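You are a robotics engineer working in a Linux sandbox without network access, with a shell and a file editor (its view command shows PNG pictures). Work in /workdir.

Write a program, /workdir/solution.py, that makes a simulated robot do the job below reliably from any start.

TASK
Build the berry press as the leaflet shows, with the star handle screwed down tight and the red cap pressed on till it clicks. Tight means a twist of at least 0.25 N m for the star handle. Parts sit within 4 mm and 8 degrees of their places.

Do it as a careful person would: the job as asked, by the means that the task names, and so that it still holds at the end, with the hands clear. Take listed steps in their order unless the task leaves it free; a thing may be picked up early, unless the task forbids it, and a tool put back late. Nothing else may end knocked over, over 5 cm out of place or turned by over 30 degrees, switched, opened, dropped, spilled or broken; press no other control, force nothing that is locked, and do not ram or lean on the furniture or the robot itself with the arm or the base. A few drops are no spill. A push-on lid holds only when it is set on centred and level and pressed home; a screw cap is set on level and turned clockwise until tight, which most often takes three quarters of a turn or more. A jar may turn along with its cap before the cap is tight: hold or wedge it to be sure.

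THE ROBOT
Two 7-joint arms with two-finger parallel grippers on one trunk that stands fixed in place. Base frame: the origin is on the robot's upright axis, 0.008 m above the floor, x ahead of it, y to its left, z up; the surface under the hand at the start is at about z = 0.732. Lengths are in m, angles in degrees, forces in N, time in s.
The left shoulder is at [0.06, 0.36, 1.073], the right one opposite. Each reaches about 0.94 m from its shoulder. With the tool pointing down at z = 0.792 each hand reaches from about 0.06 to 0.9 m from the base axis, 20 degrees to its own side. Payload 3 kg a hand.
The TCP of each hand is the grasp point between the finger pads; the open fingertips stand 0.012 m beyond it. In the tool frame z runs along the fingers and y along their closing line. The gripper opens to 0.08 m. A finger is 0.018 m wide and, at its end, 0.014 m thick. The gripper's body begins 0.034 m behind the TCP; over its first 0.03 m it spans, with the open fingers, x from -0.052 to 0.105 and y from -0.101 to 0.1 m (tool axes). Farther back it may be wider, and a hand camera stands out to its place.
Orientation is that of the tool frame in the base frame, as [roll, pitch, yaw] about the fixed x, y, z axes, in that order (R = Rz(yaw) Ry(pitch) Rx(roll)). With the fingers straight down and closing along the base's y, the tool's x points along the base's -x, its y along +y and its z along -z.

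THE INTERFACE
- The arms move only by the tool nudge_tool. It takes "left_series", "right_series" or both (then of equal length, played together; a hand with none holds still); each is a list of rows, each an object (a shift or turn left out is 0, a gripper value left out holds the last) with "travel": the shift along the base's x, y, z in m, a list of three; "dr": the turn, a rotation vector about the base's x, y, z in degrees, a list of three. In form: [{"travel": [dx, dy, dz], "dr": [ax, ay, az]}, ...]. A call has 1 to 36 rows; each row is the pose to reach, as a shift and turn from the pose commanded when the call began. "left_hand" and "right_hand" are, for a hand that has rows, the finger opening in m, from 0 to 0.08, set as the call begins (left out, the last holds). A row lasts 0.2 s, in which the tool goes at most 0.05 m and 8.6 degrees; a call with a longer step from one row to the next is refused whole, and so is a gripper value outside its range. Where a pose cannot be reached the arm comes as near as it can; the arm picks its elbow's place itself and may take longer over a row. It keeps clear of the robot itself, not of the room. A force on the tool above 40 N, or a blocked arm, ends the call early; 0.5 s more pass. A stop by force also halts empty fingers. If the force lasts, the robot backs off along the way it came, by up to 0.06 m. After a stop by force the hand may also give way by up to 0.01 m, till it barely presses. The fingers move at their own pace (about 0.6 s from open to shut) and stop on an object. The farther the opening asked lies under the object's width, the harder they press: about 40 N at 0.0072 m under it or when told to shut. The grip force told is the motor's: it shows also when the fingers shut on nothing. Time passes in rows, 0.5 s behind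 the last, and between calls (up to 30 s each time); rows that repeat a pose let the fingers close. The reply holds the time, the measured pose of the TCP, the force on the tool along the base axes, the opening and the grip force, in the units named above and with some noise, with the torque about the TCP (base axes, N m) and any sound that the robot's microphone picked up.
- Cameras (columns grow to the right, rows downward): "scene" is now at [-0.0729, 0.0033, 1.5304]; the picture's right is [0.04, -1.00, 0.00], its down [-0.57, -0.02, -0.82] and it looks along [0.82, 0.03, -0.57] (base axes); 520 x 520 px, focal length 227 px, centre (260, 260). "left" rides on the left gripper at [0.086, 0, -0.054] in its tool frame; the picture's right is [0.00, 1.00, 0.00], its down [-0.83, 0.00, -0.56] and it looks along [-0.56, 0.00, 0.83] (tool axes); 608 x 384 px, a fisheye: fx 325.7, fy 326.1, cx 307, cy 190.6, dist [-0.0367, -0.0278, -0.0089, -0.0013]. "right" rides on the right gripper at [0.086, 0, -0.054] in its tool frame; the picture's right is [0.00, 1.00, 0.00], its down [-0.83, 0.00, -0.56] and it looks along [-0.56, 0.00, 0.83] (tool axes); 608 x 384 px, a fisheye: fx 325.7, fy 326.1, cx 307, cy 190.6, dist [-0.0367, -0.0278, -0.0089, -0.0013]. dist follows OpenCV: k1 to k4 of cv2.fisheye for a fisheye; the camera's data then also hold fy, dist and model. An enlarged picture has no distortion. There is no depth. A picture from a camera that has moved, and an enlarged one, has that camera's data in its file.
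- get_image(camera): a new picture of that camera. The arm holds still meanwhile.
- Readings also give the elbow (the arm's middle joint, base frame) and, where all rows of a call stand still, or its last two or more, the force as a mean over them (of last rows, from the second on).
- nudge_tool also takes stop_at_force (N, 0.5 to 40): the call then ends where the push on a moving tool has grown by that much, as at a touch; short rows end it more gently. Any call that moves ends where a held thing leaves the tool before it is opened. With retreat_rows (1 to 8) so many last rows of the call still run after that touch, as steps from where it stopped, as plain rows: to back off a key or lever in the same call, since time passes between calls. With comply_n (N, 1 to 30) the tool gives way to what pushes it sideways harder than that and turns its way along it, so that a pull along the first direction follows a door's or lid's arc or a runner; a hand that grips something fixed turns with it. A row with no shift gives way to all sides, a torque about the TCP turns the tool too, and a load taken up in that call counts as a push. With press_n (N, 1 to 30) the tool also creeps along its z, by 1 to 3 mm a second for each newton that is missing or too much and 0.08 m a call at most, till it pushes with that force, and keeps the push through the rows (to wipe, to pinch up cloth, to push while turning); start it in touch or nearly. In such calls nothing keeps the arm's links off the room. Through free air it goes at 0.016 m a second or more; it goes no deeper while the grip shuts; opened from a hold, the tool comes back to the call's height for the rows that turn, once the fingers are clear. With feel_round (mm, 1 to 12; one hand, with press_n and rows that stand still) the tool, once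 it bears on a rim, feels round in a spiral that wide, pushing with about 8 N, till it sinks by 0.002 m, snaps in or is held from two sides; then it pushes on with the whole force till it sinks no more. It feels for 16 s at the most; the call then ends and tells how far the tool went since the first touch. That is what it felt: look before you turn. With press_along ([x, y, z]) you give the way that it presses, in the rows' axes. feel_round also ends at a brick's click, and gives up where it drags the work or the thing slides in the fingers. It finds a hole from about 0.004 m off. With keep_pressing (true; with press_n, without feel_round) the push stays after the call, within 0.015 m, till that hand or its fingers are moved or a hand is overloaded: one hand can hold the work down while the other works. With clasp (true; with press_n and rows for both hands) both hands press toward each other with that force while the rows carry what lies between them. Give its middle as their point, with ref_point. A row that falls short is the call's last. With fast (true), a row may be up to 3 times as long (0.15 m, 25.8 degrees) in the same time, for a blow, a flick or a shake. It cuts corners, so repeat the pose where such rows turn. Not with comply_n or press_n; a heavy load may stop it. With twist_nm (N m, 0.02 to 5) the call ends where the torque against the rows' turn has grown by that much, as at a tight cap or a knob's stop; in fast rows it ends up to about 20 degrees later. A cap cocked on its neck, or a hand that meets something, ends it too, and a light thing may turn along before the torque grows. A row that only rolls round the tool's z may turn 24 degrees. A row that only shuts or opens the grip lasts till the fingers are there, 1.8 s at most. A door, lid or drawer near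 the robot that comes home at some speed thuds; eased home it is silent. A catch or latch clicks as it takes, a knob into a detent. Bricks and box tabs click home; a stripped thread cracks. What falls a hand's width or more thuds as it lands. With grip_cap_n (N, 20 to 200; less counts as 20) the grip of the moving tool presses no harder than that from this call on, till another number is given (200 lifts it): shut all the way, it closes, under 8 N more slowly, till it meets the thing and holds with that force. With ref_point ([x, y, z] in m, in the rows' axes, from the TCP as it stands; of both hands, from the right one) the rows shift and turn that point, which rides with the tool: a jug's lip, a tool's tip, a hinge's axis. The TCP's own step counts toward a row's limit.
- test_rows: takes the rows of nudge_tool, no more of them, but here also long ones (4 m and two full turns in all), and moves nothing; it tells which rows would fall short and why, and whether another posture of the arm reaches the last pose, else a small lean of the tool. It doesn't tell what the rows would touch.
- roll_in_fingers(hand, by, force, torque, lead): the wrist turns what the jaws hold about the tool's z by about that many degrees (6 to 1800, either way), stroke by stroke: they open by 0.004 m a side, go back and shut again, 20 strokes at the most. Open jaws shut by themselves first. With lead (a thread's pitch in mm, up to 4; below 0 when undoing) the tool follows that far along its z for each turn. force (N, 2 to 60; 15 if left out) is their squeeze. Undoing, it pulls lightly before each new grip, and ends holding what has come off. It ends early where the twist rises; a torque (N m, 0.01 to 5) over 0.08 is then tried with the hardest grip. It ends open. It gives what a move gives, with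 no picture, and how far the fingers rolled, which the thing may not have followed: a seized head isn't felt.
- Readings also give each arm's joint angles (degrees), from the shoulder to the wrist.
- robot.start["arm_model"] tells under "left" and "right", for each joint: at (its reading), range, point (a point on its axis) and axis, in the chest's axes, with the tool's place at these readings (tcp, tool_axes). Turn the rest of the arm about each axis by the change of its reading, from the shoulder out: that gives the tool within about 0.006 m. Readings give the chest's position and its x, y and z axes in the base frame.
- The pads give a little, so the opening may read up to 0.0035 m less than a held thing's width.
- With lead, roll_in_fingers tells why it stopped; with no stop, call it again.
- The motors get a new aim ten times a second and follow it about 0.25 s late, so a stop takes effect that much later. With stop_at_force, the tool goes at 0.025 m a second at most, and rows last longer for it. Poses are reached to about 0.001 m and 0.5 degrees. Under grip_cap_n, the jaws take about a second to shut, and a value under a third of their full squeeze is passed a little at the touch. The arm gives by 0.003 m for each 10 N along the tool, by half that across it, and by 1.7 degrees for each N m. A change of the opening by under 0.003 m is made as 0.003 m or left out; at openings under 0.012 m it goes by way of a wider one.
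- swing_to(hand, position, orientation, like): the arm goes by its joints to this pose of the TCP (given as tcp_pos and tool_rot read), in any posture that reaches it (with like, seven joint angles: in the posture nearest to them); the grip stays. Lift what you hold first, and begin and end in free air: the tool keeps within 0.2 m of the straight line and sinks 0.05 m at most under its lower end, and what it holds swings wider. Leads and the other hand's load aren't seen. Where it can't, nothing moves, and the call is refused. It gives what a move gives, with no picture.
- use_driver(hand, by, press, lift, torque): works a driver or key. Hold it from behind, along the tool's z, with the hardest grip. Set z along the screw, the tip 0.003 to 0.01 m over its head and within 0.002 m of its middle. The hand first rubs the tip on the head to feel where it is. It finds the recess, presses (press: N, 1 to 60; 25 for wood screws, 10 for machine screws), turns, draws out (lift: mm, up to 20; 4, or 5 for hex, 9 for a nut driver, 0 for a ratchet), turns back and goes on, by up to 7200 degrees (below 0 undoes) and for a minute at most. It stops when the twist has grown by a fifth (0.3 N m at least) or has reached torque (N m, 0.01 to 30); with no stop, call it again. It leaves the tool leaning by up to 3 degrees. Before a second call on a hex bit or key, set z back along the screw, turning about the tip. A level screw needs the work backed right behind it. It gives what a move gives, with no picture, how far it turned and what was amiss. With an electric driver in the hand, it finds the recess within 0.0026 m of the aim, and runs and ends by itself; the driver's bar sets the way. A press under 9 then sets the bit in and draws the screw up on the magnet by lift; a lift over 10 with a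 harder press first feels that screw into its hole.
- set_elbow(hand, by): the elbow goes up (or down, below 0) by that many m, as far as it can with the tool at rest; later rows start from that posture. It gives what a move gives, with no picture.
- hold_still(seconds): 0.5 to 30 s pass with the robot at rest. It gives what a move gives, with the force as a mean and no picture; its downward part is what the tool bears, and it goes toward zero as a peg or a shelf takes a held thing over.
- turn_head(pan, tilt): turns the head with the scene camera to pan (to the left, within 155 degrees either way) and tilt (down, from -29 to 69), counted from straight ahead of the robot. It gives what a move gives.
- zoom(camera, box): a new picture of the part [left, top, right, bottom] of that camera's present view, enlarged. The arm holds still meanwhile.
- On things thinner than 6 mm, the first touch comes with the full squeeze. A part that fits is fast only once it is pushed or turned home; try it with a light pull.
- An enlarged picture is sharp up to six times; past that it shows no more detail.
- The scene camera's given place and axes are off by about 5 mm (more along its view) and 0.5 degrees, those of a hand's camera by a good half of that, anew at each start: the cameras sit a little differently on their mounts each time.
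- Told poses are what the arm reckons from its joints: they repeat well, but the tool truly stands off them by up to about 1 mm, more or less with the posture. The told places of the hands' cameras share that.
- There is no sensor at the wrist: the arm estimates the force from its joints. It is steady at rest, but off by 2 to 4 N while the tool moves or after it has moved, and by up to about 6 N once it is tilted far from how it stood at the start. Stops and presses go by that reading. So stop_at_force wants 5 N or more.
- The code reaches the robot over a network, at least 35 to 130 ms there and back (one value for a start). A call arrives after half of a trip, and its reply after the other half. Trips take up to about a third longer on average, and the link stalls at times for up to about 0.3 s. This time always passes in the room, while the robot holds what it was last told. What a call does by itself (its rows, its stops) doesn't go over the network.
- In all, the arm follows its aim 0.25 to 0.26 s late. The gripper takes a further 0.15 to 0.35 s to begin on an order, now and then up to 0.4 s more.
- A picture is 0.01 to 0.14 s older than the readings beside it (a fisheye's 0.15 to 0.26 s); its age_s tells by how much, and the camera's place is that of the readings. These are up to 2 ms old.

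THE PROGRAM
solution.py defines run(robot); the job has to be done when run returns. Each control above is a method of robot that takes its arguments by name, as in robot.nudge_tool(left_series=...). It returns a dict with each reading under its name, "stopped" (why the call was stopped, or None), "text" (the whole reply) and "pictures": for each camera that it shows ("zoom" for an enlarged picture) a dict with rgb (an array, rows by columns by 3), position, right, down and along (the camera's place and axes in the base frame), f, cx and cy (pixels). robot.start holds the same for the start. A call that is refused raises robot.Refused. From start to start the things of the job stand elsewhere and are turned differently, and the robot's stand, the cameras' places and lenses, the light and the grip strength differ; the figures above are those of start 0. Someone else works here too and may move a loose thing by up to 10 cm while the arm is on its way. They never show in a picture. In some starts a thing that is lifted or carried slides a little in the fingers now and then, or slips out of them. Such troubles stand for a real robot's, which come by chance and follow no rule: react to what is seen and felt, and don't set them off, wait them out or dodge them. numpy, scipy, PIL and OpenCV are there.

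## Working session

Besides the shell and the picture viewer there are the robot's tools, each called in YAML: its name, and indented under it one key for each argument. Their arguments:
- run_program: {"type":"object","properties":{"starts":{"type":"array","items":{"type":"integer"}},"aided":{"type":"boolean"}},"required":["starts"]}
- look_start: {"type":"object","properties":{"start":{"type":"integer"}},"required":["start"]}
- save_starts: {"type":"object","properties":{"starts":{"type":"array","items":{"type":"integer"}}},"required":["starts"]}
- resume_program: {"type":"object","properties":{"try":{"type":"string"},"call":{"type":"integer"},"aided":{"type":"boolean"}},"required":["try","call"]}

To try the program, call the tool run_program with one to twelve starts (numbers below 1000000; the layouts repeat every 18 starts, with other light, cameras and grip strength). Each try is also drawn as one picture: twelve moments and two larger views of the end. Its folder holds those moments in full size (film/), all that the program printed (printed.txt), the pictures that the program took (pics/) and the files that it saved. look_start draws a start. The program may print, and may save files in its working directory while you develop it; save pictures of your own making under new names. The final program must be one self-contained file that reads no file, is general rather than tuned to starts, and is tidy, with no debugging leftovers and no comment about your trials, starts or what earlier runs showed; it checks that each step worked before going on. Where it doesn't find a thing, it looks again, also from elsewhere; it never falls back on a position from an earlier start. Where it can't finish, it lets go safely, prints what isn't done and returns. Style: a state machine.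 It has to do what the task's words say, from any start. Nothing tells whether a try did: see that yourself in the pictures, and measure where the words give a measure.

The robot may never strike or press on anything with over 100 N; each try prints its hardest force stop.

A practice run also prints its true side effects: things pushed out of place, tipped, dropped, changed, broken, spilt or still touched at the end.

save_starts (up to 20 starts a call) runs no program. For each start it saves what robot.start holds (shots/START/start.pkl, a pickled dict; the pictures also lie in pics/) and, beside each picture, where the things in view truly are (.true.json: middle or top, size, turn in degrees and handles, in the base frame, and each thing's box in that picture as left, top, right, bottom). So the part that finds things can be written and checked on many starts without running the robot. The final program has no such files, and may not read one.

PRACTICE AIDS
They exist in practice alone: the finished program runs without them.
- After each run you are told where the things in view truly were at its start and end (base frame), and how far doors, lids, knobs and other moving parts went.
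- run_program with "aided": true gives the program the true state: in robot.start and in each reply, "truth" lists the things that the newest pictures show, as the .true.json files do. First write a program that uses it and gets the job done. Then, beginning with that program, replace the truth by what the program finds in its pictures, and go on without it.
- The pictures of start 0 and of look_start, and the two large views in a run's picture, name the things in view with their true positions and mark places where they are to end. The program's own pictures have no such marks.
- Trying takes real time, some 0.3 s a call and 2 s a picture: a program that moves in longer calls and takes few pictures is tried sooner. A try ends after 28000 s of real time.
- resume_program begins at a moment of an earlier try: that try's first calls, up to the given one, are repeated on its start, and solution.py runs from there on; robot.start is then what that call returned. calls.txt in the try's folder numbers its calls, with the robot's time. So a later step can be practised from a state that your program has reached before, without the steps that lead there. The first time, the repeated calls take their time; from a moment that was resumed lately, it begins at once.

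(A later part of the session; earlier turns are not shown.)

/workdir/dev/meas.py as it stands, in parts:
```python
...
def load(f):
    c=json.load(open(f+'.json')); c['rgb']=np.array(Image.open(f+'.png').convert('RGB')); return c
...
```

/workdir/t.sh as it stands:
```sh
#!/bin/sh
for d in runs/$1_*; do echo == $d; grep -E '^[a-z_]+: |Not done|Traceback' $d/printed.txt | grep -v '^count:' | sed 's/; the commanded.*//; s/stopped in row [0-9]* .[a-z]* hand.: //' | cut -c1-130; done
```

run_program:
  starts: [557,558,559,560,561,562,563,564]
  aided: true

```text
start 557: the program ran to its end; ended at 1046 s after 512 calls; force stops 0; side effects: none; picture: runs/071_start557/film.png
truly, at the start (base frame, m): berry press pan middle [0.68, 0.157, 0.841], turned 77.0 degrees; oak stave middle [0.749, 0.31, 0.801], turned -85.0 degrees; oak stave middle [0.744, 0.361, 0.801], turned -85.0 degrees; oak stave middle [0.74, 0.413, 0.801], turned -85.0 degrees; oak stave middle [0.735, 0.465, 0.801], turned -85.0 degrees; oak stave middle [0.649, 0.301, 0.801], turned -85.0 degrees; oak stave middle [0.645, 0.353, 0.801], turned -85.0 degrees; oak stave middle [0.64, 0.404, 0.801], turned -85.0 degrees; oak stave middle [0.636, 0.456, 0.801], turned -85.0 degrees; basket hoop middle [0.783, -0.014, 0.765], turned -85.0 degrees; pressing plate middle [0.775, -0.137, 0.777], turned -72.0 degrees; spacer block middle [0.61, -0.119, 0.778], turned 101.0 degrees; thrust washer middle [0.73, -0.265, 0.752], turned -171.0 degrees; star handle middle [0.664, -0.193, 0.768], turned -166.0 degrees; spindle cap middle [0.666, 0.501, 0.766], turned -107.0 degrees; press parts board middle [0.712, 0.161, 0.759], turned -85.0 degrees
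truly, at the end (base frame, m): berry press pan middle [0.68, 0.157, 0.841], turned 77.0 degrees; oak stave middle [0.707, 0.184, 0.813], turned -148.0 degrees; oak stave middle [0.678, 0.205, 0.813], turned -103.0 degrees; oak stave middle [0.643, 0.199, 0.813], turned -58.0 degrees; oak stave middle [0.623, 0.17, 0.813], turned -13.0 degrees; oak stave middle [0.629, 0.135, 0.813], turned 32.0 degrees; oak stave middle [0.712, 0.149, 0.813], turned -12.0 degrees; oak stave middle [0.692, 0.12, 0.813], turned 122.0 degrees; oak stave middle [0.658, 0.115, 0.813], turned 77.0 degrees; basket hoop middle [0.666, 0.16, 0.831], turned -35.0 degrees; pressing plate middle [0.668, 0.159, 0.807], turned -71.0 degrees; spacer block middle [0.668, 0.16, 0.85], turned -153.0 degrees; thrust washer middle [0.668, 0.159, 0.877], turned -170.0 degrees; star handle middle [0.668, 0.16, 0.894], turned 58.0 degrees; spindle cap middle [0.668, 0.16, 0.924], turned -115.0 degrees

start 558: the program ran to its end; ended at 1109 s after 535 calls; force stops 0; side effects: none; picture: runs/071_start558/film.png
truly, at the start (base frame, m): berry press pan middle [0.654, 0.003, 0.838], turned -84.0 degrees; oak stave middle [0.695, 0.153, 0.798], turned -84.0 degrees; oak stave middle [0.69, 0.205, 0.798], turned -84.0 degrees; oak stave middle [0.685, 0.257, 0.798], turned -84.0 degrees; oak stave middle [0.679, 0.308, 0.798], turned -84.0 degrees; oak stave middle [0.596, 0.143, 0.798], turned -84.0 degrees; oak stave middle [0.591, 0.195, 0.798], turned -84.0 degrees; oak stave middle [0.585, 0.246, 0.798], turned -84.0 degrees; oak stave middle [0.58, 0.298, 0.798], turned -84.0 degrees; basket hoop middle [0.734, -0.169, 0.762], turned -84.0 degrees; pressing plate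 middle [0.742, -0.358, 0.774], turned -84.0 degrees; spacer block middle [0.625, -0.408, 0.771], turned 82.0 degrees; thrust washer middle [0.616, -0.198, 0.758], turned 47.0 degrees; star handle middle [0.586, -0.315, 0.765], turned 3.0 degrees; spindle cap middle [0.532, 0.273, 0.763], turned -131.0 degrees; press parts board middle [0.661, 0.004, 0.756], turned -84.0 degrees
truly, at the end (base frame, m): berry press pan middle [0.654, 0.003, 0.838], turned -84.0 degrees; oak stave middle [0.62, -0.001, 0.81], turned -174.0 degrees; oak stave middle [0.695, 0.04, 0.81], turned -129.0 degrees; oak stave middle [0.661, 0.05, 0.81], turned 96.0 degrees; oak stave middle [0.63, 0.033, 0.81], turned -39.0 degrees; oak stave middle [0.712, 0.009, 0.81], turned 6.0 degrees; oak stave middle [0.637, -0.031, 0.81], turned 51.0 degrees; oak stave middle [0.702, -0.025, 0.81], turned -39.0 degrees; oak stave middle [0.671, -0.04, 0.81], turned 96.0 degrees; basket hoop middle [0.666, 0.005, 0.828], turned -76.0 degrees; pressing plate middle [0.666, 0.004, 0.804], turned -48.0 degrees; spacer block middle [0.665, 0.004, 0.847], turned 179.0 degrees; thrust washer middle [0.665, 0.004, 0.874], turned 68.0 degrees; star handle middle [0.666, 0.004, 0.891], turned 66.0 degrees; spindle cap middle [0.666, 0.004, 0.921], turned -126.0 degrees

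start 559: the program ran to its end; ended at 1797 s after 728 calls; force stops 0; side effects: none; picture: runs/071_start559/film.png
truly, at the start (base frame, m): berry press pan middle [0.693, 0.036, 0.834], turned -86.0 degrees; oak stave middle [0.739, 0.185, 0.794], turned -86.0 degrees; oak stave middle [0.735, 0.237, 0.794], turned -86.0 degrees; oak stave middle [0.731, 0.288, 0.794], turned -86.0 degrees; oak stave middle [0.727, 0.34, 0.794], turned -86.0 degrees; oak stave middle [0.639, 0.177, 0.794], turned -86.0 degrees; oak stave middle [0.635, 0.229, 0.794], turned -86.0 degrees; oak stave middle [0.631, 0.281, 0.794], turned -86.0 degrees; oak stave middle [0.627, 0.333, 0.794], turned -86.0 degrees; basket hoop middle [0.768, -0.139, 0.758], turned -86.0 degrees; pressing plate middle [0.824, -0.284, 0.77], turned -37.0 degrees; spacer block middle [0.611, -0.114, 0.771], turned 113.0 degrees; thrust washer middle [0.664, -0.241, 0.754], turned 30.0 degrees; star handle middle [0.589, -0.363, 0.752], turned 26.0 degrees; spindle cap middle [0.584, 0.292, 0.759], turned -91.0 degrees; press parts board middle [0.7, 0.036, 0.751], turned -86.0 degrees
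truly, at the end (base frame, m): berry press pan middle [0.693, 0.036, 0.834], turned -86.0 degrees; oak stave middle [0.67, 0.067, 0.806], turned 139.0 degrees; oak stave middle [0.701, 0.083, 0.806], turned -86.0 degrees; oak stave middle [0.675, 0.002, 0.806], turned -131.0 degrees; oak stave middle [0.735, 0.072, 0.806], turned -131.0 degrees; oak stave middle [0.659, 0.034, 0.806], turned 4.0 degrees; oak stave middle [0.751, 0.04, 0.806], turned 4.0 degrees; oak stave middle [0.74, 0.006, 0.806], turned 139.0 degrees; oak stave middle [0.709, -0.008, 0.806], turned 95.0 degrees; basket hoop middle [0.705, 0.037, 0.825], turned -79.0 degrees; pressing plate middle [0.704, 0.037, 0.8], turned -33.0 degrees; spacer block middle [0.705, 0.036, 0.843], turned -34.0 degrees; thrust washer middle [0.704, 0.037, 0.87], turned 79.0 degrees; star handle middle [0.705, 0.037, 0.887], turned -133.0 degrees; spindle cap middle [0.705, 0.037, 0.917], turned -93.0 degrees

start 560: the program ran to its end; ended at 1284 s after 590 calls; force stops 0; side effects: none; picture: runs/071_start560/film.png
truly, at the start (base frame, m): berry press pan middle [0.654, -0.01, 0.844], turned 174.0 degrees; oak stave middle [0.725, 0.129, 0.804], turned -96.0 degrees; oak stave middle [0.731, 0.181, 0.804], turned -96.0 degrees; oak stave middle [0.736, 0.232, 0.804], turned -96.0 degrees; oak stave middle [0.742, 0.284, 0.804], turned -96.0 degrees; oak stave middle [0.625, 0.14, 0.804], turned -96.0 degrees; oak stave middle [0.631, 0.192, 0.804], turned -96.0 degrees; oak stave middle [0.637, 0.243, 0.804], turned -96.0 degrees; oak stave middle [0.643, 0.295, 0.804], turned -96.0 degrees; basket hoop middle [0.703, -0.218, 0.768], turned -94.0 degrees; pressing plate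 middle [0.712, -0.403, 0.78], turned 155.0 degrees; spacer block middle [0.488, -0.309, 0.779], turned 148.0 degrees; thrust washer middle [0.598, -0.241, 0.764], turned 84.0 degrees; star handle middle [0.605, -0.324, 0.771], turned -87.0 degrees; spindle cap middle [0.688, 0.211, 0.769], turned 153.0 degrees; berry press leaflet middle [0.9, -0.35, 0.882], turned -90.0 degrees
truly, at the end (base frame, m): berry press pan middle [0.654, -0.01, 0.844], turned 174.0 degrees; oak stave middle [0.624, 0.014, 0.816], turned 129.0 degrees; oak stave middle [0.658, 0.024, 0.816], turned -96.0 degrees; oak stave middle [0.617, -0.051, 0.816], turned -141.0 degrees; oak stave middle [0.689, 0.007, 0.816], turned -141.0 degrees; oak stave middle [0.648, -0.068, 0.816], turned 84.0 degrees; oak stave middle [0.607, -0.018, 0.816], turned 174.0 degrees; oak stave middle [0.699, -0.027, 0.816], turned -6.0 degrees; oak stave middle [0.682, -0.058, 0.816], turned 129.0 degrees; basket hoop middle [0.652, -0.022, 0.834], turned -67.0 degrees; pressing plate middle [0.652, -0.022, 0.81], turned -165.0 degrees; spacer block middle [0.652, -0.023, 0.853], turned 68.0 degrees; thrust washer middle [0.652, -0.021, 0.879], turned 169.0 degrees; star handle middle [0.653, -0.022, 0.896], turned -22.0 degrees; spindle cap middle [0.653, -0.022, 0.927], turned 160.0 degrees

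start 561: the program ran to its end; ended at 1463 s after 666 calls; force stops 0; side effects: none; picture: runs/071_start561/film.png
truly, at the start (base frame, m): berry press pan middle [0.744, 0.039, 0.828], turned -92.0 degrees; oak stave middle [0.806, 0.182, 0.788], turned -92.0 degrees; oak stave middle [0.807, 0.234, 0.788], turned -92.0 degrees; oak stave middle [0.809, 0.286, 0.788], turned -92.0 degrees; oak stave middle [0.81, 0.338, 0.788], turned -92.0 degrees; oak stave middle [0.706, 0.185, 0.788], turned -92.0 degrees; oak stave middle [0.707, 0.237, 0.788], turned -92.0 degrees; oak stave middle [0.709, 0.289, 0.788], turned -92.0 degrees; oak stave middle [0.71, 0.341, 0.788], turned -92.0 degrees; basket hoop middle [0.829, -0.161, 0.752], turned -7.0 degrees; pressing plate middle [0.762, -0.318, 0.764], turned -81.0 degrees; spacer block middle [0.623, -0.094, 0.765], turned 61.0 degrees; thrust washer middle [0.706, -0.129, 0.748], turned 77.0 degrees; star handle middle [0.641, -0.263, 0.755], turned 15.0 degrees; spindle cap middle [0.748, 0.267, 0.753], turned -85.0 degrees; press parts board middle [0.751, 0.039, 0.746], turned -92.0 degrees
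truly, at the end (base frame, m): berry press pan middle [0.744, 0.039, 0.828], turned -92.0 degrees; oak stave middle [0.755, -0.007, 0.8], turned -92.0 degrees; oak stave middle [0.788, 0.005, 0.8], turned -46.0 degrees; oak stave middle [0.802, 0.037, 0.8], turned 179.0 degrees; oak stave middle [0.724, 0.072, 0.8], turned -47.0 degrees; oak stave middle [0.71, 0.04, 0.8], turned 177.0 degrees; oak stave middle [0.758, 0.084, 0.801], turned -92.0 degrees; oak stave middle [0.79, 0.069, 0.801], turned -137.0 degrees; oak stave middle [0.723, 0.007, 0.8], turned -137.0 degrees; basket hoop middle [0.755, 0.037, 0.819], turned -9.0 degrees; pressing plate middle [0.757, 0.038, 0.794], turned -8.0 degrees; spacer block middle [0.757, 0.038, 0.837], turned -36.0 degrees; thrust washer middle [0.757, 0.039, 0.864], turned -46.0 degrees; star handle middle [0.756, 0.039, 0.881], turned 70.0 degrees; spindle cap middle [0.756, 0.039, 0.912], turned -86.0 degrees

start 562: the program ran to its end; ended at 1162 s after 574 calls; force stops 0; side effects: none; picture: runs/071_start562/film.png
truly, at the start (base frame, m): berry press pan middle [0.791, 0.044, 0.825], turned -93.0 degrees; oak stave middle [0.856, 0.185, 0.785], turned -93.0 degrees; oak stave middle [0.859, 0.237, 0.785], turned -93.0 degrees; oak stave middle [0.862, 0.289, 0.785], turned -93.0 degrees; oak stave middle [0.865, 0.341, 0.785], turned -93.0 degrees; oak stave middle [0.756, 0.191, 0.785], turned -93.0 degrees; oak stave middle [0.759, 0.243, 0.785], turned -93.0 degrees; oak stave middle [0.762, 0.295, 0.785], turned -93.0 degrees; oak stave middle [0.765, 0.347, 0.785], turned -93.0 degrees; basket hoop middle [0.842, -0.139, 0.749], turned -93.0 degrees; pressing plate middle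 [0.818, -0.364, 0.758], turned -163.0 degrees; spacer block middle [0.69, -0.117, 0.762], turned 57.0 degrees; thrust washer middle [0.673, -0.292, 0.745], turned 107.0 degrees; star handle middle [0.739, -0.256, 0.752], turned -172.0 degrees; spindle cap middle [0.81, 0.356, 0.75], turned -3.0 degrees; press parts board middle [0.798, 0.043, 0.742], turned -93.0 degrees
truly, at the end (base frame, m): berry press pan middle [0.743, 0.069, 0.825], turned -94.0 degrees; oak stave middle [0.752, 0.023, 0.797], turned -94.0 degrees; oak stave middle [0.785, 0.033, 0.797], turned -49.0 degrees; oak stave middle [0.8, 0.067, 0.797], turned 176.0 degrees; oak stave middle [0.725, 0.103, 0.797], turned 131.0 degrees; oak stave middle [0.709, 0.072, 0.797], turned 176.0 degrees; oak stave middle [0.758, 0.115, 0.797], turned -94.0 degrees; oak stave middle [0.72, 0.038, 0.797], turned -139.0 degrees; basket hoop middle [0.754, 0.069, 0.815], turned 10.0 degrees; pressing plate middle [0.755, 0.069, 0.791], turned -106.0 degrees; spacer block middle [0.755, 0.068, 0.834], turned 86.0 degrees; thrust washer middle [0.755, 0.069, 0.861], turned 14.0 degrees; star handle middle [0.755, 0.068, 0.878], turned -110.0 degrees; spindle cap middle [0.755, 0.068, 0.908], turned -8.0 degrees

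start 563: the program ran to its end; ended at 1066 s after 517 calls; force stops 0; side effects: none; picture: runs/071_start563/film.png
truly, at the start (base frame, m): berry press pan middle [0.651, -0.08, 0.829], turned -95.0 degrees; oak stave middle [0.721, 0.06, 0.789], turned -95.0 degrees; oak stave middle [0.725, 0.112, 0.789], turned -95.0 degrees; oak stave middle [0.73, 0.163, 0.789], turned -95.0 degrees; oak stave middle [0.734, 0.215, 0.789], turned -95.0 degrees; oak stave middle [0.621, 0.069, 0.789], turned -95.0 degrees; oak stave middle [0.626, 0.12, 0.789], turned -95.0 degrees; oak stave middle [0.63, 0.172, 0.789], turned -95.0 degrees; oak stave middle [0.635, 0.224, 0.789], turned -95.0 degrees; basket hoop middle [0.697, -0.264, 0.753], turned -95.0 degrees; pressing plate middle [0.653, -0.486, 0.763], turned 7.0 degrees; spacer block middle [0.585, -0.246, 0.766], turned -179.0 degrees; thrust washer middle [0.528, -0.239, 0.749], turned -169.0 degrees; star handle middle [0.697, -0.392, 0.756], turned -5.0 degrees; spindle cap middle [0.809, 0.247, 0.754], turned 83.0 degrees; press parts board middle [0.658, -0.08, 0.747], turned -95.0 degrees
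truly, at the end (base frame, m): berry press pan middle [0.652, -0.08, 0.829], turned -95.0 degrees; oak stave middle [0.71, -0.085, 0.801], turned 175.0 degrees; oak stave middle [0.628, -0.11, 0.801], turned -140.0 degrees; oak stave middle [0.699, -0.051, 0.801], turned -140.0 degrees; oak stave middle [0.668, -0.035, 0.801], turned -95.0 degrees; oak stave middle [0.693, -0.116, 0.801], turned -51.0 degrees; oak stave middle [0.66, -0.126, 0.801], turned 85.0 degrees; oak stave middle [0.634, -0.046, 0.801], turned -50.0 degrees; oak stave middle [0.618, -0.077, 0.801], turned -5.0 degrees; basket hoop middle [0.664, -0.08, 0.82], turned -96.0 degrees; pressing plate middle [0.663, -0.081, 0.795], turned 73.0 degrees; spacer block middle [0.663, -0.08, 0.838], turned 175.0 degrees; thrust washer middle [0.663, -0.081, 0.865], turned -174.0 degrees; star handle middle [0.664, -0.081, 0.882], turned 11.0 degrees; spindle cap middle [0.664, -0.081, 0.912], turned 78.0 degrees

start 564: the program ran to its end; ended at 1527 s after 679 calls; force stops 0; side effects: none; picture: runs/071_start564/film.png
truly, at the start (base frame, m): berry press pan middle [0.647, -0.011, 0.826], turned -95.0 degrees; oak stave middle [0.716, 0.129, 0.786], turned -95.0 degrees; oak stave middle [0.72, 0.181, 0.786], turned -95.0 degrees; oak stave middle [0.724, 0.232, 0.786], turned -95.0 degrees; oak stave middle [0.728, 0.284, 0.786], turned -95.0 degrees; oak stave middle [0.616, 0.137, 0.786], turned -95.0 degrees; oak stave middle [0.62, 0.189, 0.786], turned -95.0 degrees; oak stave middle [0.624, 0.241, 0.786], turned -95.0 degrees; oak stave middle [0.629, 0.292, 0.786], turned -95.0 degrees; basket hoop middle [0.694, -0.196, 0.75], turned -95.0 degrees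; pressing plate middle [0.704, -0.42, 0.76], turned 174.0 degrees; spacer block middle [0.488, -0.274, 0.759], turned -145.0 degrees; thrust washer middle [0.598, -0.252, 0.746], turned 15.0 degrees; star handle middle [0.577, -0.147, 0.753], turned -72.0 degrees; spindle cap middle [0.765, 0.333, 0.751], turned -8.0 degrees; press parts board middle [0.654, -0.012, 0.743], turned -95.0 degrees
truly, at the end (base frame, m): berry press pan middle [0.647, -0.011, 0.826], turned -95.0 degrees; oak stave middle [0.694, 0.018, 0.798], turned -140.0 degrees; oak stave middle [0.613, -0.008, 0.798], turned -5.0 degrees; oak stave middle [0.629, 0.023, 0.798], turned -50.0 degrees; oak stave middle [0.623, -0.042, 0.798], turned -140.0 degrees; oak stave middle [0.663, 0.034, 0.798], turned -95.0 degrees; oak stave middle [0.705, -0.016, 0.798], turned -5.0 degrees; oak stave middle [0.687, -0.046, 0.798], turned 130.0 degrees; oak stave middle [0.655, -0.058, 0.798], turned 86.0 degrees; basket hoop middle [0.659, -0.012, 0.817], turned -81.0 degrees; pressing plate middle [0.658, -0.012, 0.792], turned -160.0 degrees; spacer block middle [0.658, -0.013, 0.835], turned -16.0 degrees; thrust washer middle [0.659, -0.012, 0.862], turned 10.0 degrees; star handle middle [0.659, -0.012, 0.879], turned -54.0 degrees; spindle cap middle [0.659, -0.012, 0.909], turned -14.0 degrees
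```

```bash
cd /workdir; ./t.sh 071; grep misfit runs/071_start562/printed.txt | tail -3 | cut -c1-200; python - <<'EOF'
import pickle
L=pickle.load(open('runs/071_start562/log.pkl','rb'))
for e in L[-2:]:
    print(e['n'],e['state'],[[round(x,3) for x in t['centre']] for t in e['truth'] if 'stave' in t['name']])
EOF
```

```text
== runs/071_start557
== runs/071_start558
== runs/071_start559
carry: the right hand did not arrive: the held thing left the tool
park: the star handle needs another grip
carry: the star handle could not be lined up with its seat
park: the star handle needs another grip
== runs/071_start560
== runs/071_start561
carry: the stave is not in the fingers
carry: the left hand did not arrive: the held thing left the tool
park: the stave needs another grip
park: the stave needs another grip
carry: the stave is not in the fingers
== runs/071_start562
pick: the hand met something on its way to the hoop
== runs/071_start563
== runs/071_start564
carry: the left hand did not arrive: the held thing left the tool
carry: the stave is not in the fingers
carry: the stave is not in the fingers
      misfit [0.3 1.5 0.8] hoop d1@233 z75 t0 plate d1@182 z51 t0 block d1@182 z94 t0 handle d0@14 z138 t0 cap d0@14 z169 t0 | -0 0 -2 0 0 0 0 0
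      misfit [0.2 0.9 0.2] hoop d1@233 z75 t0 plate d1@182 z51 t0 block d0@14 z94 t0 handle d0@14 z138 t0 cap d0@14 z168 t0 | -0 0 -2 0 0 -0 0 0
      misfit [ 1.2 -0.3  0.6] hoop d1@233 z75 t0 plate d1@182 z51 t0 block d0@14 z94 t0 washer d1@182 z121 t0 handle d0@14 z138 t0 cap d0@14 z168 t0 | -0 0 -2 0 0 -0 0 0
569 finish [[0.752, 0.023, 0.797], [0.785, 0.033, 0.797], [0.8, 0.067, 0.797], [0.725, 0.103, 0.797], [0.709, 0.072, 0.797], [0.758, 0.115, 0.797], [0.79, 0.099, 0.797], [0.72, 0.038, 0.797]]
572 finish [[0.752, 0.023, 0.797], [0.785, 0.033, 0.797], [0.8, 0.067, 0.797], [0.725, 0.103, 0.797], [0.709, 0.072, 0.797], [0.758, 0.115, 0.797], [0.79, 0.099, 0.797], [0.72, 0.038, 0.797]]
```

View /workdir/runs/071_start562/film.png

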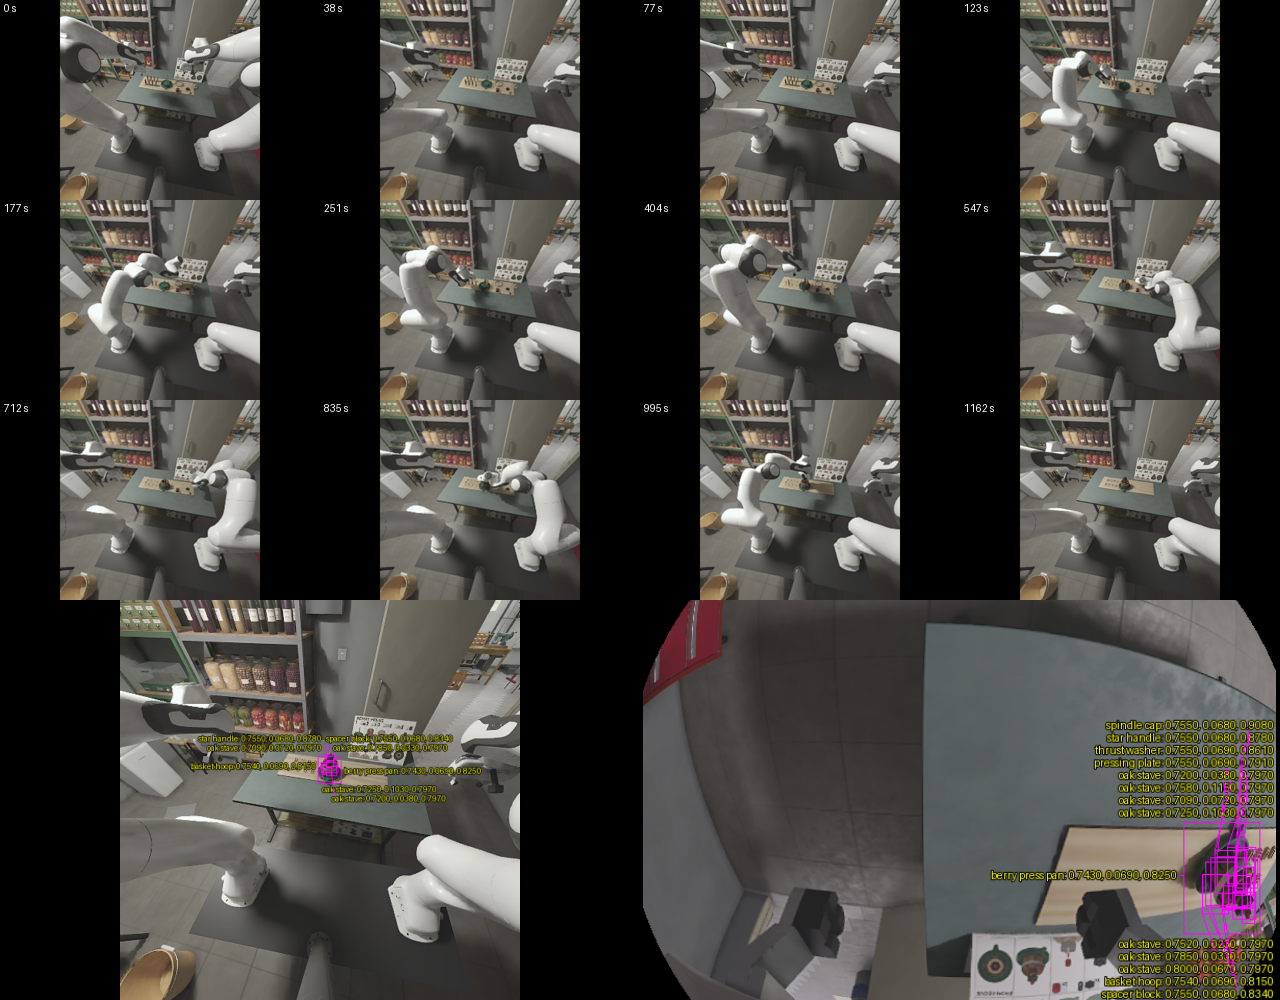

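```bash
cd /workdir && grep -n -B6 -A1 'pick: the hand met' runs/071_start562/printed.txt | cut -c1-200; grep -v 'fit pan' runs/071_start559/printed.txt | grep -n -B42 -A8 'could not be lined' | cut -c1-150
```

```text
177-count: [88, 116, 80, 110, 86, 97, 112, 87] eye [ -8.5 -21.9 413. ] doubt 0
178-492.0 # 290 APPROACH hoop r [ 31  42  19  66 -55  70 -87] w 0.08 cpu 60 
179-      #294 fit hoop v1 q0.91 moved [-0.5  0.2  1.6] [ 0.3  0.  -0. ] tilt 0/0 err [-0.3 -0.4  1.1]
180-      #297 fit hoop v2 q0.90 moved [ 0.1  0.7 -0.2] [ 0.5 -0.5 -0. ] tilt 1/0 err [-0.2  0.3  0.9]
181-503.7 # 297 PICK hoop r [ 13  52   3  84 -80  32 -68] w 0.0319 cpu 62 cost 0.98 lift 0 hold 0
182-    507.6 # 299 nudge_tool ['stopped in row 10 (right hand): the force on the tool changed by as much as was asked'] [0.8127, -0.1858, 0.7693] [-0.6, 2.0, 1.3] 0.0181
183:pick: the hand met something on its way to the hoop
184-507.6 # 299 RECOVER hoop r [ 14  58   1  81 -82  31 -64] w 0.0181 cpu 62 
247-      #463 fit handle v1 q0.78 moved [ 0.2 -0.7  0.4] [-0.1 -0.1 -0.2] tilt 179/180 err [-0.4 -1.5 -0.5]
248-      #463 fit handle v1 q0.83 moved [ 2.2 -0.7 -2.1] [-0.4 -1.2 -0.8] tilt 180/180 err [-1.2 -4.4  0.7]
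249-      #463 fit handle v1 q0.86 moved [ 1.8 -0.9 -2. ] [-0.4 -1.6 -0.9] tilt 179/180 err [-0.9 -4.1  0.9]
250-862.1 # 463 PARK star handle r [ -4  43  22 107  31  22 -93] w 0.0479 cpu 148 
251-park: the star handle needs another grip
252-875.7 # 468 RECOVER star handle r [  5  38   9 110  41  78  29] w 0.0548 cpu 148 
253-879.1 # 470 FIND star handle r [  4  32   9 112  41  82  31] w 0.0617 cpu 148 
254-      #488 fit handle v2 q0.56 moved [ 3.1  2.8 -0.1] [13.1  7.9 26.7] tilt 90/90 err [-0.3 -0.4  1. ]
255-    1086.6 # 520 set_elbow [] [0.7598, -0.0578, 0.9507] [1.9, -0.8, 0.6] 0.0798
256-1282.8 # 556 APPROACH star handle l [  9  21 -17 118 -65  11 -93] w 0.08 cpu 513 
257-      #559 fit handle v1 q0.83 moved [-0.3  1.9 -0. ] [-1.5 -0.3  0.2] tilt 91/90 err [-0.7  1.6  1. ]
258-      #562 fit handle v2 q0.80 moved [ 0.1 -0.6 -0.1] [ 0.1 -0.2  0.1] tilt 91/90 err [-0.5  1.   0.9]
259-1322.3 # 562 PICK star handle l [ 60  36  -7 111 -61  33  61] w 0.076 cpu 515 cost 0.62 lift 3 hold 16
260-1331.2 # 566 CARRY star handle l [ 58  36  -9 111 -63  31  61] w 0.0477 cpu 515 
261-      #567 fit handle v1 q0.51 moved [0.  0.9 0.3] [-0.2 -0.   0. ] tilt 91/90 err [-1.3 -0.1  0.5]
262-      #567 fit handle v1 q0.54 moved [-0.7  1.1  1.4] [-1.4  1.3 -0. ] tilt 90/90 err [-0.1 -0.3 -0.1]
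263-      #567 fit handle v1 q0.88 moved [0.3 2.3 0.3] [ 2.   2.1 -0.5] tilt 89/90 err [-0.7  1.1  1.1]
264-      #571 fit handle v1 q0.83 moved [0.1 0.  0.5] [-0.1 -0.   0. ] tilt 0/1 err [-0.3  0.6  1.3]
265-      #571 fit handle v1 q0.84 moved [0.4 0.1 0.2] [-0.2  0.9  0.1] tilt 1/1 err [-0.4  0.8  1.7]
266-      #571 fit handle v1 q0.79 moved [ 0.7  0.  -0.1] [0.4 2.  0.6] tilt 2/1 err [-0.3  0.9  2.1]
267-      #573 fit handle v1 q0.86 moved [ 0.1  0.1 -0.3] [-0.  0.  0.] tilt 0/1 err [-0.8  0.7  1.2]
268-      #573 fit handle v1 q0.87 moved [-0.1  0.1  0. ] [-0.1 -0.7  0.1] tilt 1/1 err [-0.8  0.6  0.9]
269-      #573 fit handle v1 q0.86 moved [ 0.4  0.1 -0.5] [-0.6  1.  -0.3] tilt 1/1 err [-0.8  0.9  1.6]
270-      #575 fit handle v1 q0.80 moved [0.  0.  0.2] [-0.   0.1 -0. ] tilt 0/1 err [-0.2  0.8  1.7]
271-      #575 fit handle v1 q0.82 moved [-0.2  0.   0.5] [-0.2 -0.4 -0. ] tilt 0/1 err [-0.2  0.6  1.3]
272-      #575 fit handle v1 q0.82 moved [-0.2  0.1  0.5] [-0.9  0.5 -0.8] tilt 1/1 err [-0.3  0.5  1.3]
273-      #589 fit handle v1 q0.82 moved [-0.1  0.  -0.2] [-0. -0. -0.] tilt 0/1 err [-0.3  1.1  1.7]
274-      #589 fit handle v1 q0.79 moved [ 0.2  0.1 -0.5] [ 0.1  1.3 -0. ] tilt 1/1 err [-0.3  1.2  2. ]
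275-      #589 fit handle v1 q0.85 moved [-0.4  0.   0. ] [-0.4 -2.5 -0. ] tilt 3/1 err [-0.3  1.   1.4]
276-      #591 fit handle v1 q0.89 moved [0.1 0.1 0.3] [-0. -0.  0.] tilt 0/1 err [-0.3  0.6  1.2]
277-      #591 fit handle v1 q0.88 moved [0.1 0.1 0.2] [ 0.  -0.7  0.1] tilt 1/1 err [-0.3  0.7  1.2]
278-      #591 fit handle v1 q0.89 moved [ 0.3  0.2 -0.1] [ 0.1 -0.1  0.1] tilt 0/1 err [-0.3  0.9  1.6]
279-    1365.6 # 592 test_rows ['left hand would fall short: row 10, 11, 12, 13, 14, 15, 16, 17, 18, 19, 20, 21, 22, 23, 24, 25, 26, 27, 28, 29, 30, 3
280-    1365.6 # 593 test_rows ['left hand would fall short: row 6, 7, 8, 9, 10, 11, 12, 13, 14, 15, 16, 17, 18, 19 (row 6: the arm is stretched; shor
281-    1365.6 # 594 test_rows ['left hand would fall short: row 6, 7, 8, 9, 10, 11, 12, 13, 14, 15, 16, 17, 18, 19, 20 (row 6: the arm is stretched; 
282-    1365.6 # 595 test_rows ['left hand would fall short: row 6, 7, 8, 9, 10, 11, 12, 13, 14, 15, 16, 17, 18, 19, 20, 21 (row 6: the arm is stretch
283-      #599 fit handle v1 q0.89 moved [-0.7 -0.1  1. ] [ 0.  -0.1 -0. ] tilt 0/1 err [ 0.7 -0.2  0.5]
284-      #599 fit handle v1 q0.96 moved [-0.8 -0.2  0.4] [ 0.2 -3.9 -0.1] tilt 4/1 err [ 0.3 -0.6  0.7]
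285-      #599 fit handle v1 q0.97 moved [-0.8 -0.3  0.4] [ 0.4 -4.   0.1] tilt 4/1 err [ 0.2 -0.6  0.7]
286-      #603 fit handle v1 q0.76 moved [-0.4 -0.1 -0.6] [ 0.1  0.  -0.1] tilt 0/1 err [-0.3  0.3  0.6]
287-      #603 fit handle v1 q0.76 moved [ 0.  -0.2 -1.5] [ 0.6  3.7 -0.3] tilt 4/1 err [-0.2  1.   1.3]
288-      #603 fit handle v1 q0.75 moved [ 0.1 -0.1 -1.5] [ 2.1  4.5 -0.7] tilt 5/1 err [-0.3  1.   1.4]
289:carry: the star handle could not be lined up with its seat
290-1389.4 # 603 RECOVER star handle l [-2 39 19 96 76 60 50] w 0.0477 cpu 528 
291-1394.1 # 605 PARK star handle l [-2 34 19 97 76 62 55] w 0.0477 cpu 528 
292-park: the star handle needs another grip
293-1413.3 # 611 RECOVER star handle l [ 32  32  19 119 -68  64 -32] w 0.0546 cpu 528 
294-1416.5 # 613 FIND star handle l [ 31  26  21 121 -64  65 -36] w 0.0615 cpu 528 
295-      #631 fit handle v2 q0.69 moved [-7.  -8.3 -3.8] [ 17.2 -15.5 -11.1] tilt 3/0 err [-0.6  0.1  1. ]
296-      #631 fit handle v2 q0.68 moved [-1.   0.1 -1.7] [ 5.3 12.8 -2. ] tilt 1/0 err [-0.3  0.2  0.9]
297-      #631 fit handle v2 q0.69 moved [-1.6  1.1 -1.4] [-8.7  0.7 -1.6] tilt 7/0 err [-0.9  1.2  1.2]
```

```bash
cd /workdir && python - <<'EOF'
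import pickle,numpy as np
from solution import *
for r,n,tcp in (('071_start562',297,[0.8127, -0.1858, 0.7693]),('068_start522',289,[0.681, -0.1832, 0.7875])):
    L=pickle.load(open(f'runs/{r}/log.pkl','rb'))
    for e in L:
        if n-4<=e['n']<n+30 and e['cam']!='scene':
            H=[t for t in e['truth'] if 'hoop' in t['name']]
            if H: print(e['n'],e['state'],H[0]['centre'],H[0]['yaw'],H[0]['tilt'], 'tcp r',norm(np.array(tcp[:2])-H[0]['centre'][:2]),'tool',(e['tool'][:3,3]*1000).round(1),(e['tool'][:3,:3].T*100).round().tolist())
EOF
grep -n "^HOOP" -B12 -A6 src/c_parts.py; grep -n "class Hold" -A16 src/c_parts.py; sed -n 297,301p runs/071_start562/calls.txt | cut -c1-300
```

```text
294 approach [0.841, -0.138, 0.749] -93.0 0 tcp r 0.05554934743091045 tool [ 754.1 -195.5  821.9] [[67.0, -38.0, 64.0], [-50.0, -87.0, 1.0], [55.0, -32.0, -77.0]]
297 approach [0.841, -0.138, 0.749] -93.0 0 tcp r 0.05554934743091045 tool [ 812.  -185.8  810.6] [[60.0, -35.0, 72.0], [-50.0, -87.0, -1.0], [63.0, -35.0, -69.0]]
316 count_staves [0.844, -0.235, 0.749] -93.0 0 tcp r 0.0583123486064487 tool [ 715.1   80.  1061. ] [[80.0, -21.0, 56.0], [-26.0, -97.0, 0.0], [54.0, -15.0, -83.0]]
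319 approach [0.844, -0.235, 0.749] -93.0 0 tcp r 0.0583123486064487 tool [ 814.8 -130.3  816.6] [[66.0, -18.0, 73.0], [-25.0, -97.0, -1.0], [71.0, -18.0, -69.0]]
322 approach [0.844, -0.235, 0.749] -93.0 0 tcp r 0.0583123486064487 tool [ 858.3 -182.1  810.8] [[67.0, -20.0, 71.0], [-26.0, -96.0, -2.0], [69.0, -17.0, -70.0]]
286 approach [0.734, -0.169, 0.764] -84.0 0 tcp r 0.05486929924830454 tool [ 661.2 -245.4  831.7] [[-17.0, 67.0, 72.0], [97.0, 26.0, -1.0], [-19.0, 70.0, -69.0]]
289 approach [0.734, -0.169, 0.764] -84.0 0 tcp r 0.05486929924830454 tool [ 680.8 -183.7  825.8] [[-19.0, 67.0, 72.0], [97.0, 26.0, 1.0], [-18.0, 70.0, -69.0]]
309 count_staves [0.731, -0.226, 0.764] -84.0 0 tcp r 0.06581671520214294 tool [ 664.5    6.8 1081.6] [[47.0, -81.0, 34.0], [-86.0, -50.0, -0.0], [18.0, -29.0, -94.0]]
312 approach [0.731, -0.226, 0.764] -84.0 0 tcp r 0.06581671520214294 tool [ 626.7 -196.1  833.2] [[17.0, -66.0, 73.0], [-97.0, -26.0, -0.0], [19.0, -71.0, -68.0]]
315 approach [0.731, -0.226, 0.764] -84.0 0 tcp r 0.06581671520214294 tool [ 676.2 -239.9  826.2] [[18.0, -67.0, 72.0], [-97.0, -26.0, 0.0], [19.0, -70.0, -69.0]]
116-    "pan",
117-    Shape(Tube(83.8, 11, 24, bore=78.8), Tube(79.5, 0, 12, crown=83.5), *SPOUT_AND_POSTS.solids,
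118-          Block([polar(59.3, 22.5 + 45 * k, z) for k in range(8) for z in (12, 30)]),
119-          Tube(5.7, 30, 141), Tube(4.2, 140, 168), Tube(4.2, 168, 170, crown=2.8),
120-          marks=[carry(pose, SLOT[[side - 1, side]]) for pose in turns(8) for side in range(4)]),
121-    turns(24), holds(11.4, (0, 0, 90), 0, {48: 0}), clarity=0.5)
122-STAVE = Kind(
123-    "stave", Shape(Block(STAVE_CORNERS)), turns(2, True),
124-    holds(9, (0, -5.5, 37), 90, {38: 0}) + holds(9, (0, -2, 38), 90, {46: 0.3, 54: 1, -46: 2})
125-    + holds(9, (0, -10, 36), 90, {31: 0.4})
126-    + holds(29, (-11, 0, 36), 180, {-35: 3, -50: 3, -65: 3}) + holds(29, (-9, 0, 36), 0, {70: 3.5}),
127-    [pose @ shift(0.046, 0, 0.057) for pose in turns(8)], entry=0.018, drop=0.012)
128:HOOP = Kind(
129-    "hoop", Shape(Tube(57.4, -9, 9, bore=54.5)), turns(24, True),
130-    [hold for side in (-56, 56) for hold in holds(4.4, (0, side, 11), 0, {**ROUND_SPINDLE, 20: 6, -20: 6})],
131-    [shift(z=0.075)], entry=0.036, drop=0.034)
132-PLATE = Kind(
133-    "pressing plate", Shape(Tube(39, -18, -8.8, bore=6.5), Tube(14, -8.8, 21, bore=6.5)), turns(24),
134-    holds(28, (0, 0, 14), 0, ROUND_SPINDLE),
25:class Hold:
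26-    tool: np.ndarray        # the tool's pose in the frame of the upright part
27-    width: float
28-    cost: float
29-    room: float = 0.014     # how much wider than the part the fingers come down
30-
31-    @property
32-    def opening(self):
33-        return self.width + self.room
34-
35-
36-@dataclass(eq=False)
37-class Kind:
38-    name: str
39-    shape: Shape
40-    turns: list             # the turns that leave it as it is
41-    holds: list
297 503.8 s get_image
298 505.2 s nudge_tool
299 507.6 s nudge_tool
300 509.6 s nudge_tool
301 510.9 s nudge_tool
```

```bash
cd /workdir && ./mk.sh final && awk 'length>120' solution.py | wc -l; grep -n -i -E 'truth|pickle|open\(|debug|TODO|start [0-9]|earlier run' solution.py; python -m pyflakes solution.py 2>&1 | head; cp solution.py /tmp/final_v5.py; sed -n 30,108p src/a_head.py; cat src/c_parts.py
```

```text
1859 solution.py
0
python3.13: No module named pyflakes
    pose[:3, 3] = x, y, z
    return pose


def turn(axis, degrees):
    pose = np.eye(4)
    pose[:3, :3] = Rotation.from_euler(axis, degrees, degrees=True).as_matrix()
    return pose


def leaning(heading, lean):
    """A tool that points down and by `lean` towards the heading, its camera on that side."""
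    return turn("z", heading) @ turn("y", -lean) @ turn("x", 180)


def carry(pose, points):
    """The points of a frame, seen from outside it."""
    return np.asarray(points) @ pose[:3, :3].T + pose[:3, 3]


def within(pose, points):
    """Outside points, seen from within a frame."""
    return (np.asarray(points) - pose[:3, 3]) @ pose[:3, :3]


def nudged(pose, travel=(0, 0, 0), spin=(0, 0, 0)):
    """The pose, shifted and spun (a rotation vector, radians) about its own origin."""
    result = pose.copy()
    result[:3, :3] = cv2.Rodrigues(np.array(spin, float))[0] @ pose[:3, :3]
    result[:3, 3] += travel
    return result


def raised(pose, height):
    return nudged(pose, UP * height)


def placed(pose, point):
    return nudged(pose, np.asarray(point) - pose[:3, 3])


def change(first, second):
    """The travel and spin that lead from one pose to another."""
    spin = Rotation.from_matrix(second[:3, :3] @ first[:3, :3].T).as_rotvec()
    return second[:3, 3] - first[:3, 3], spin


def through(poses, step=0.04, degrees=7.5):
    """Evenly spaced poses along a path, after its first one."""
    legs = [change(first, second) for first, second in zip(poses, poses[1:])]
    lengths = [max(norm(travel) / step, np.degrees(norm(spin)) / degrees, 1e-6) for travel, spin in legs]
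    marks = np.cumsum([0] + lengths)
    path = []
    for done in np.interp(spaced(0, marks[-1], 1)[1:], marks, range(len(poses))):
        leg = min(int(done), len(legs) - 1)
        path.append(nudged(poses[leg], *np.multiply(legs[leg], done - leg)))
    return path


def unit(vectors):
    return vectors / np.maximum(norm(vectors, axis=-1, keepdims=True), 1e-12)


def angle(first, second):
    return np.degrees(np.arccos(np.clip(unit(first) @ unit(second), -1, 1)))


def bearing(vector):
    return np.degrees(np.arctan2(vector[1], vector[0]))


def spaced(first, last, step):
    return np.linspace(first, last, int(np.ceil(norm(np.subtract(last, first)) / step)) + 1)


def lattice(*axes):
    return np.stack(np.meshgrid(*axes, indexing="ij"), -1).reshape(-1, len(axes))


# ------------------------------------------------------------------ the parts
# The pan's origin is the middle of its underside, that of every other part its centre.

@dataclass(eq=False)
class Thing:
    shape: Shape
    pose: np.ndarray = None

    @property
    def place(self):
        return self.pose[:3, 3]

    @property
    def skin(self):
        return carry(self.pose, self.shape.skin)

    def gap(self, points, most=0.03):
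        return self.shape.gap(within(self.pose, points), most)

    def hides(self, points, eye):
        return self.shape.hides(within(self.pose, points), within(self.pose, eye))


@dataclass(eq=False)
class Hold:
    tool: np.ndarray        # the tool's pose in the frame of the upright part
    width: float
    cost: float
    room: float = 0.014     # how much wider than the part the fingers come down

    @property
    def opening(self):
        return self.width + self.room


@dataclass(eq=False)
class Kind:
    name: str
    shape: Shape
    turns: list             # the turns that leave it as it is
    holds: list
    seats: list = ()        # where it belongs, in the pan's frame
    entry: float = 0.0      # from how far above its seat it is guided
    drop: float = 0.0       # from how far above its seat it may be let go
    proud: float = 0.0      # how far above its seat it stays till it is fastened
    clarity: float = 0.57   # the share of its edges that a picture has to bear out


@dataclass(eq=False)
class Part(Thing):
    kind: Kind = None
    seat: np.ndarray = None     # the seat that it was given
    last_seen: np.ndarray = None
    mounted: bool = False       # it is on the press
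    done: bool = False          # and needs no more fastening

    @property
    def is_upright(self):
        return abs(self.pose[2, 2]) > 0.97

    def lose(self, last_seen):
        self.pose, self.last_seen = None, last_seen
        self.mounted = self.done = False


def facing(headings):
    return [turn("z", heading) for heading in headings]


def turns(count, either_way_up=False):
    flips = (0, 180) if either_way_up else (0,)
    return [turn("x", flip) @ turn("z", 360 * k / count) for flip in flips for k in range(count)]


def holds(width, point, heading, costs):
    """Holds across a width at a point (mm), one for each lean that has a cost."""
    return [Hold(shift(*MM * np.array(point)) @ leaning(heading, lean), width * MM, cost)
            for lean, cost in costs.items()]


def spare_holds(shape, widths, heights, aside=0, short=8):
    """Fingertip holds from all round, for a part that has fallen: across each heading's width, at each height."""
    spares = [Hold(shift(0, aside * MM, height * MM) @ leaning(heading, lean) @ shift(z=-short * MM), width * MM,
                   6 + abs(heading) / 30 + abs(abs(lean) - 50) / 100 + rank / 4, 7 * MM)
              for (heading, width), (rank, height), lean
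              in product(widths.items(), enumerate(heights), range(-170, 180, 20))]
    return [hold for hold in spares
            if hand_shape(round(hold.opening / MM)).gap(within(hold.tool, shape.skin)).min() > MM]


def grounded(shape, pose):
    """A pose, raised till the shape's lowest point is at height 0."""
    return raised(pose, -carry(pose, shape.skin)[:, 2].min())


def any_rests(kind):
    """Poses of a part every way up, leaving out those that look the same."""
    either_way_up = kind.turns[-1][2, 2] < 0
    rolls = range(0, 360 * (1 + either_way_up) // len(kind.turns), 30)
    return [grounded(kind.shape, turn("zyz", (roll, tilt, heading)))
            for roll, tilt in product(rolls, range(0, 181 - 90 * either_way_up, 15))
            for heading in np.arange(0, 360, 360 / round(1 + 29 * np.sin(np.radians(tilt))))]


SLOT = np.array([[41, -15, 30], [51, -15, 30], [51, 15, 30], [41, 15, 30]])
SPOUT_AND_POSTS = Shape(
    Block([lattice((-12, 12), [-82], (10, 24)), lattice((-7, 7), [-108], (10, 20))]),
    *(Tube(4.2, 12, 66, at=polar(59.6, 22.5 + 90 * k)) for k in range(4)))
STAVE_CORNERS = np.vstack([lattice((-4.5, 4.5), (-14.5, 14.5), (-41.2, 41.2)),
                           lattice((-2.6, 2.6), (-12.5, 12.5), (-45, 45))])
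# At these leans the spindle passes between the gripper's body and its camera.
ROUND_SPINDLE = {46: 0, 54: 0.4}
ANY_LEAN = {**ROUND_SPINDLE, 22: 0.3, 0: 0.3}

PAN = Kind(
    "pan",
    Shape(Tube(83.8, 11, 24, bore=78.8), Tube(79.5, 0, 12, crown=83.5), *SPOUT_AND_POSTS.solids,
          Block([polar(59.3, 22.5 + 45 * k, z) for k in range(8) for z in (12, 30)]),
          Tube(5.7, 30, 141), Tube(4.2, 140, 168), Tube(4.2, 168, 170, crown=2.8),
          marks=[carry(pose, SLOT[[side - 1, side]]) for pose in turns(8) for side in range(4)]),
    turns(24), holds(11.4, (0, 0, 90), 0, {48: 0}), clarity=0.5)
STAVE = Kind(
    "stave", Shape(Block(STAVE_CORNERS)), turns(2, True),
    holds(9, (0, -5.5, 37), 90, {38: 0}) + holds(9, (0, -2, 38), 90, {46: 0.3, 54: 1, -46: 2})
    + holds(9, (0, -10, 36), 90, {31: 0.4})
    + holds(29, (-11, 0, 36), 180, {-35: 3, -50: 3, -65: 3}) + holds(29, (-9, 0, 36), 0, {70: 3.5}),
    [pose @ shift(0.046, 0, 0.057) for pose in turns(8)], entry=0.018, drop=0.012)
HOOP = Kind(
    "hoop", Shape(Tube(57.4, -9, 9, bore=54.5)), turns(24, True),
    [hold for side in (-56, 56) for hold in holds(4.4, (0, side, 11), 0, {**ROUND_SPINDLE, 20: 6, -20: 6})],
    [shift(z=0.075)], entry=0.036, drop=0.034)
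PLATE = Kind(
    "pressing plate", Shape(Tube(39, -18, -8.8, bore=6.5), Tube(14, -8.8, 21, bore=6.5)), turns(24),
    holds(28, (0, 0, 14), 0, ROUND_SPINDLE),
    [shift(z=0.051)], entry=0.140, drop=0.07)
SPACER = Kind(
    "spacer", Shape(Tube(22.8, -21.7, 21.7, bore=6.7)), turns(24, True),
    holds(46, (0, 0, 15), 0, {**ROUND_SPINDLE, -46: 1.5}),
    [shift(z=0.094)], entry=0.098, drop=0.02, clarity=0.64)
WASHER = Kind(
    "washer", Shape(Tube(14.7, -5, 5, bore=7.4)), turns(24, True),
    holds(30, (0, 0, 10.5), 0, {**ROUND_SPINDLE, 22: 0.3, 62: 1.2}) + holds(30, (0, 0, 8), 0, {0: 0.3}),
    [shift(z=0.121)], entry=0.054, drop=0.025)
HANDLE = Kind(
    "star handle",
    Shape(Tube(13.5, -12, -3.5, bore=6.4), Tube(20.7, -4, 12, bore=6.4),
          *(Tube(6.4, -4, 12, at=polar(19.6, 60 * k)) for k in range(6))),
    turns(6), holds(48, (0, 0, 7), 0, ANY_LEAN),
    [shift(z=0.138)], entry=0.044, drop=0.016, proud=0.008, clarity=0.52)
CAP = Kind(
    "red cap", Shape(Tube(9, -10, 6, bore=5), Tube(8.5, 5, 6.4, bore=5.5), Tube(9, 6, 10, crown=4.8)), turns(24),
    holds(18, (0, 0, 8), 0, ANY_LEAN) + holds(18, (-4, 0, 11), 0, {35: 1.2})
    + holds(18, (-6.5, 0, 3), 180, {-35: 1.5, -50: 1.5, -65: 1.5}),
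    [shift(z=0.168)], entry=0.012, drop=0.005, proud=0.002, clarity=0.44)
STAVE.holds += spare_holds(STAVE.shape, {0: 29, 16: 30, -16: 30, 32: 29, -32: 29, 90: 9}, (18, 27, 0, 35, 9, 42))
STAVE.holds += spare_holds(STAVE.shape, {90: 9}, (18, 30, 0, 40), aside=8)
PLATE.holds += spare_holds(PLATE.shape, {0: 28}, [8], short=3)
SPACER.holds += spare_holds(SPACER.shape, {0: 46}, (0, 12), short=3)
WASHER.holds += spare_holds(WASHER.shape, {0: 30}, [0])
HANDLE.holds += spare_holds(HANDLE.shape, {0: 48, 30: 52}, [4])
CAP.holds += spare_holds(CAP.shape, {0: 18}, [0])

# The board's origin is the middle of its top, with x to the back and the rack on the left.
BOARD = box((-128, 128), (-390, 390), (-9, 0))
TABLE = box((-700, 500), (-900, 900), (-400, -9))
GROUND = Shape(BOARD, TABLE)
LEAFLET_CORNERS = np.vstack([lattice((-96, 96), (-210, 210), [0]), lattice((54, 57), (-210, 210), [265])])
LEAFLET = Shape(Block(LEAFLET_CORNERS))
BEHIND_BOARD = Block([lattice((135, 500), (-600, 30), [-9]), lattice((285, 500), (-600, 30), [270])])
HOLDERS = [shift(x, y, 0.045) @ turn("z", 90) for y, x in lattice(0.145 + 0.052 * np.arange(4), (-0.05, 0.05))]
RACK = Shape(*(box((-10, 10), (-22, 22), (-45, -31), pose) for pose in HOLDERS))
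BOARD_WITH_STAVES = Shape(BOARD, *(Block(STAVE_CORNERS, pose) for pose in HOLDERS))
```

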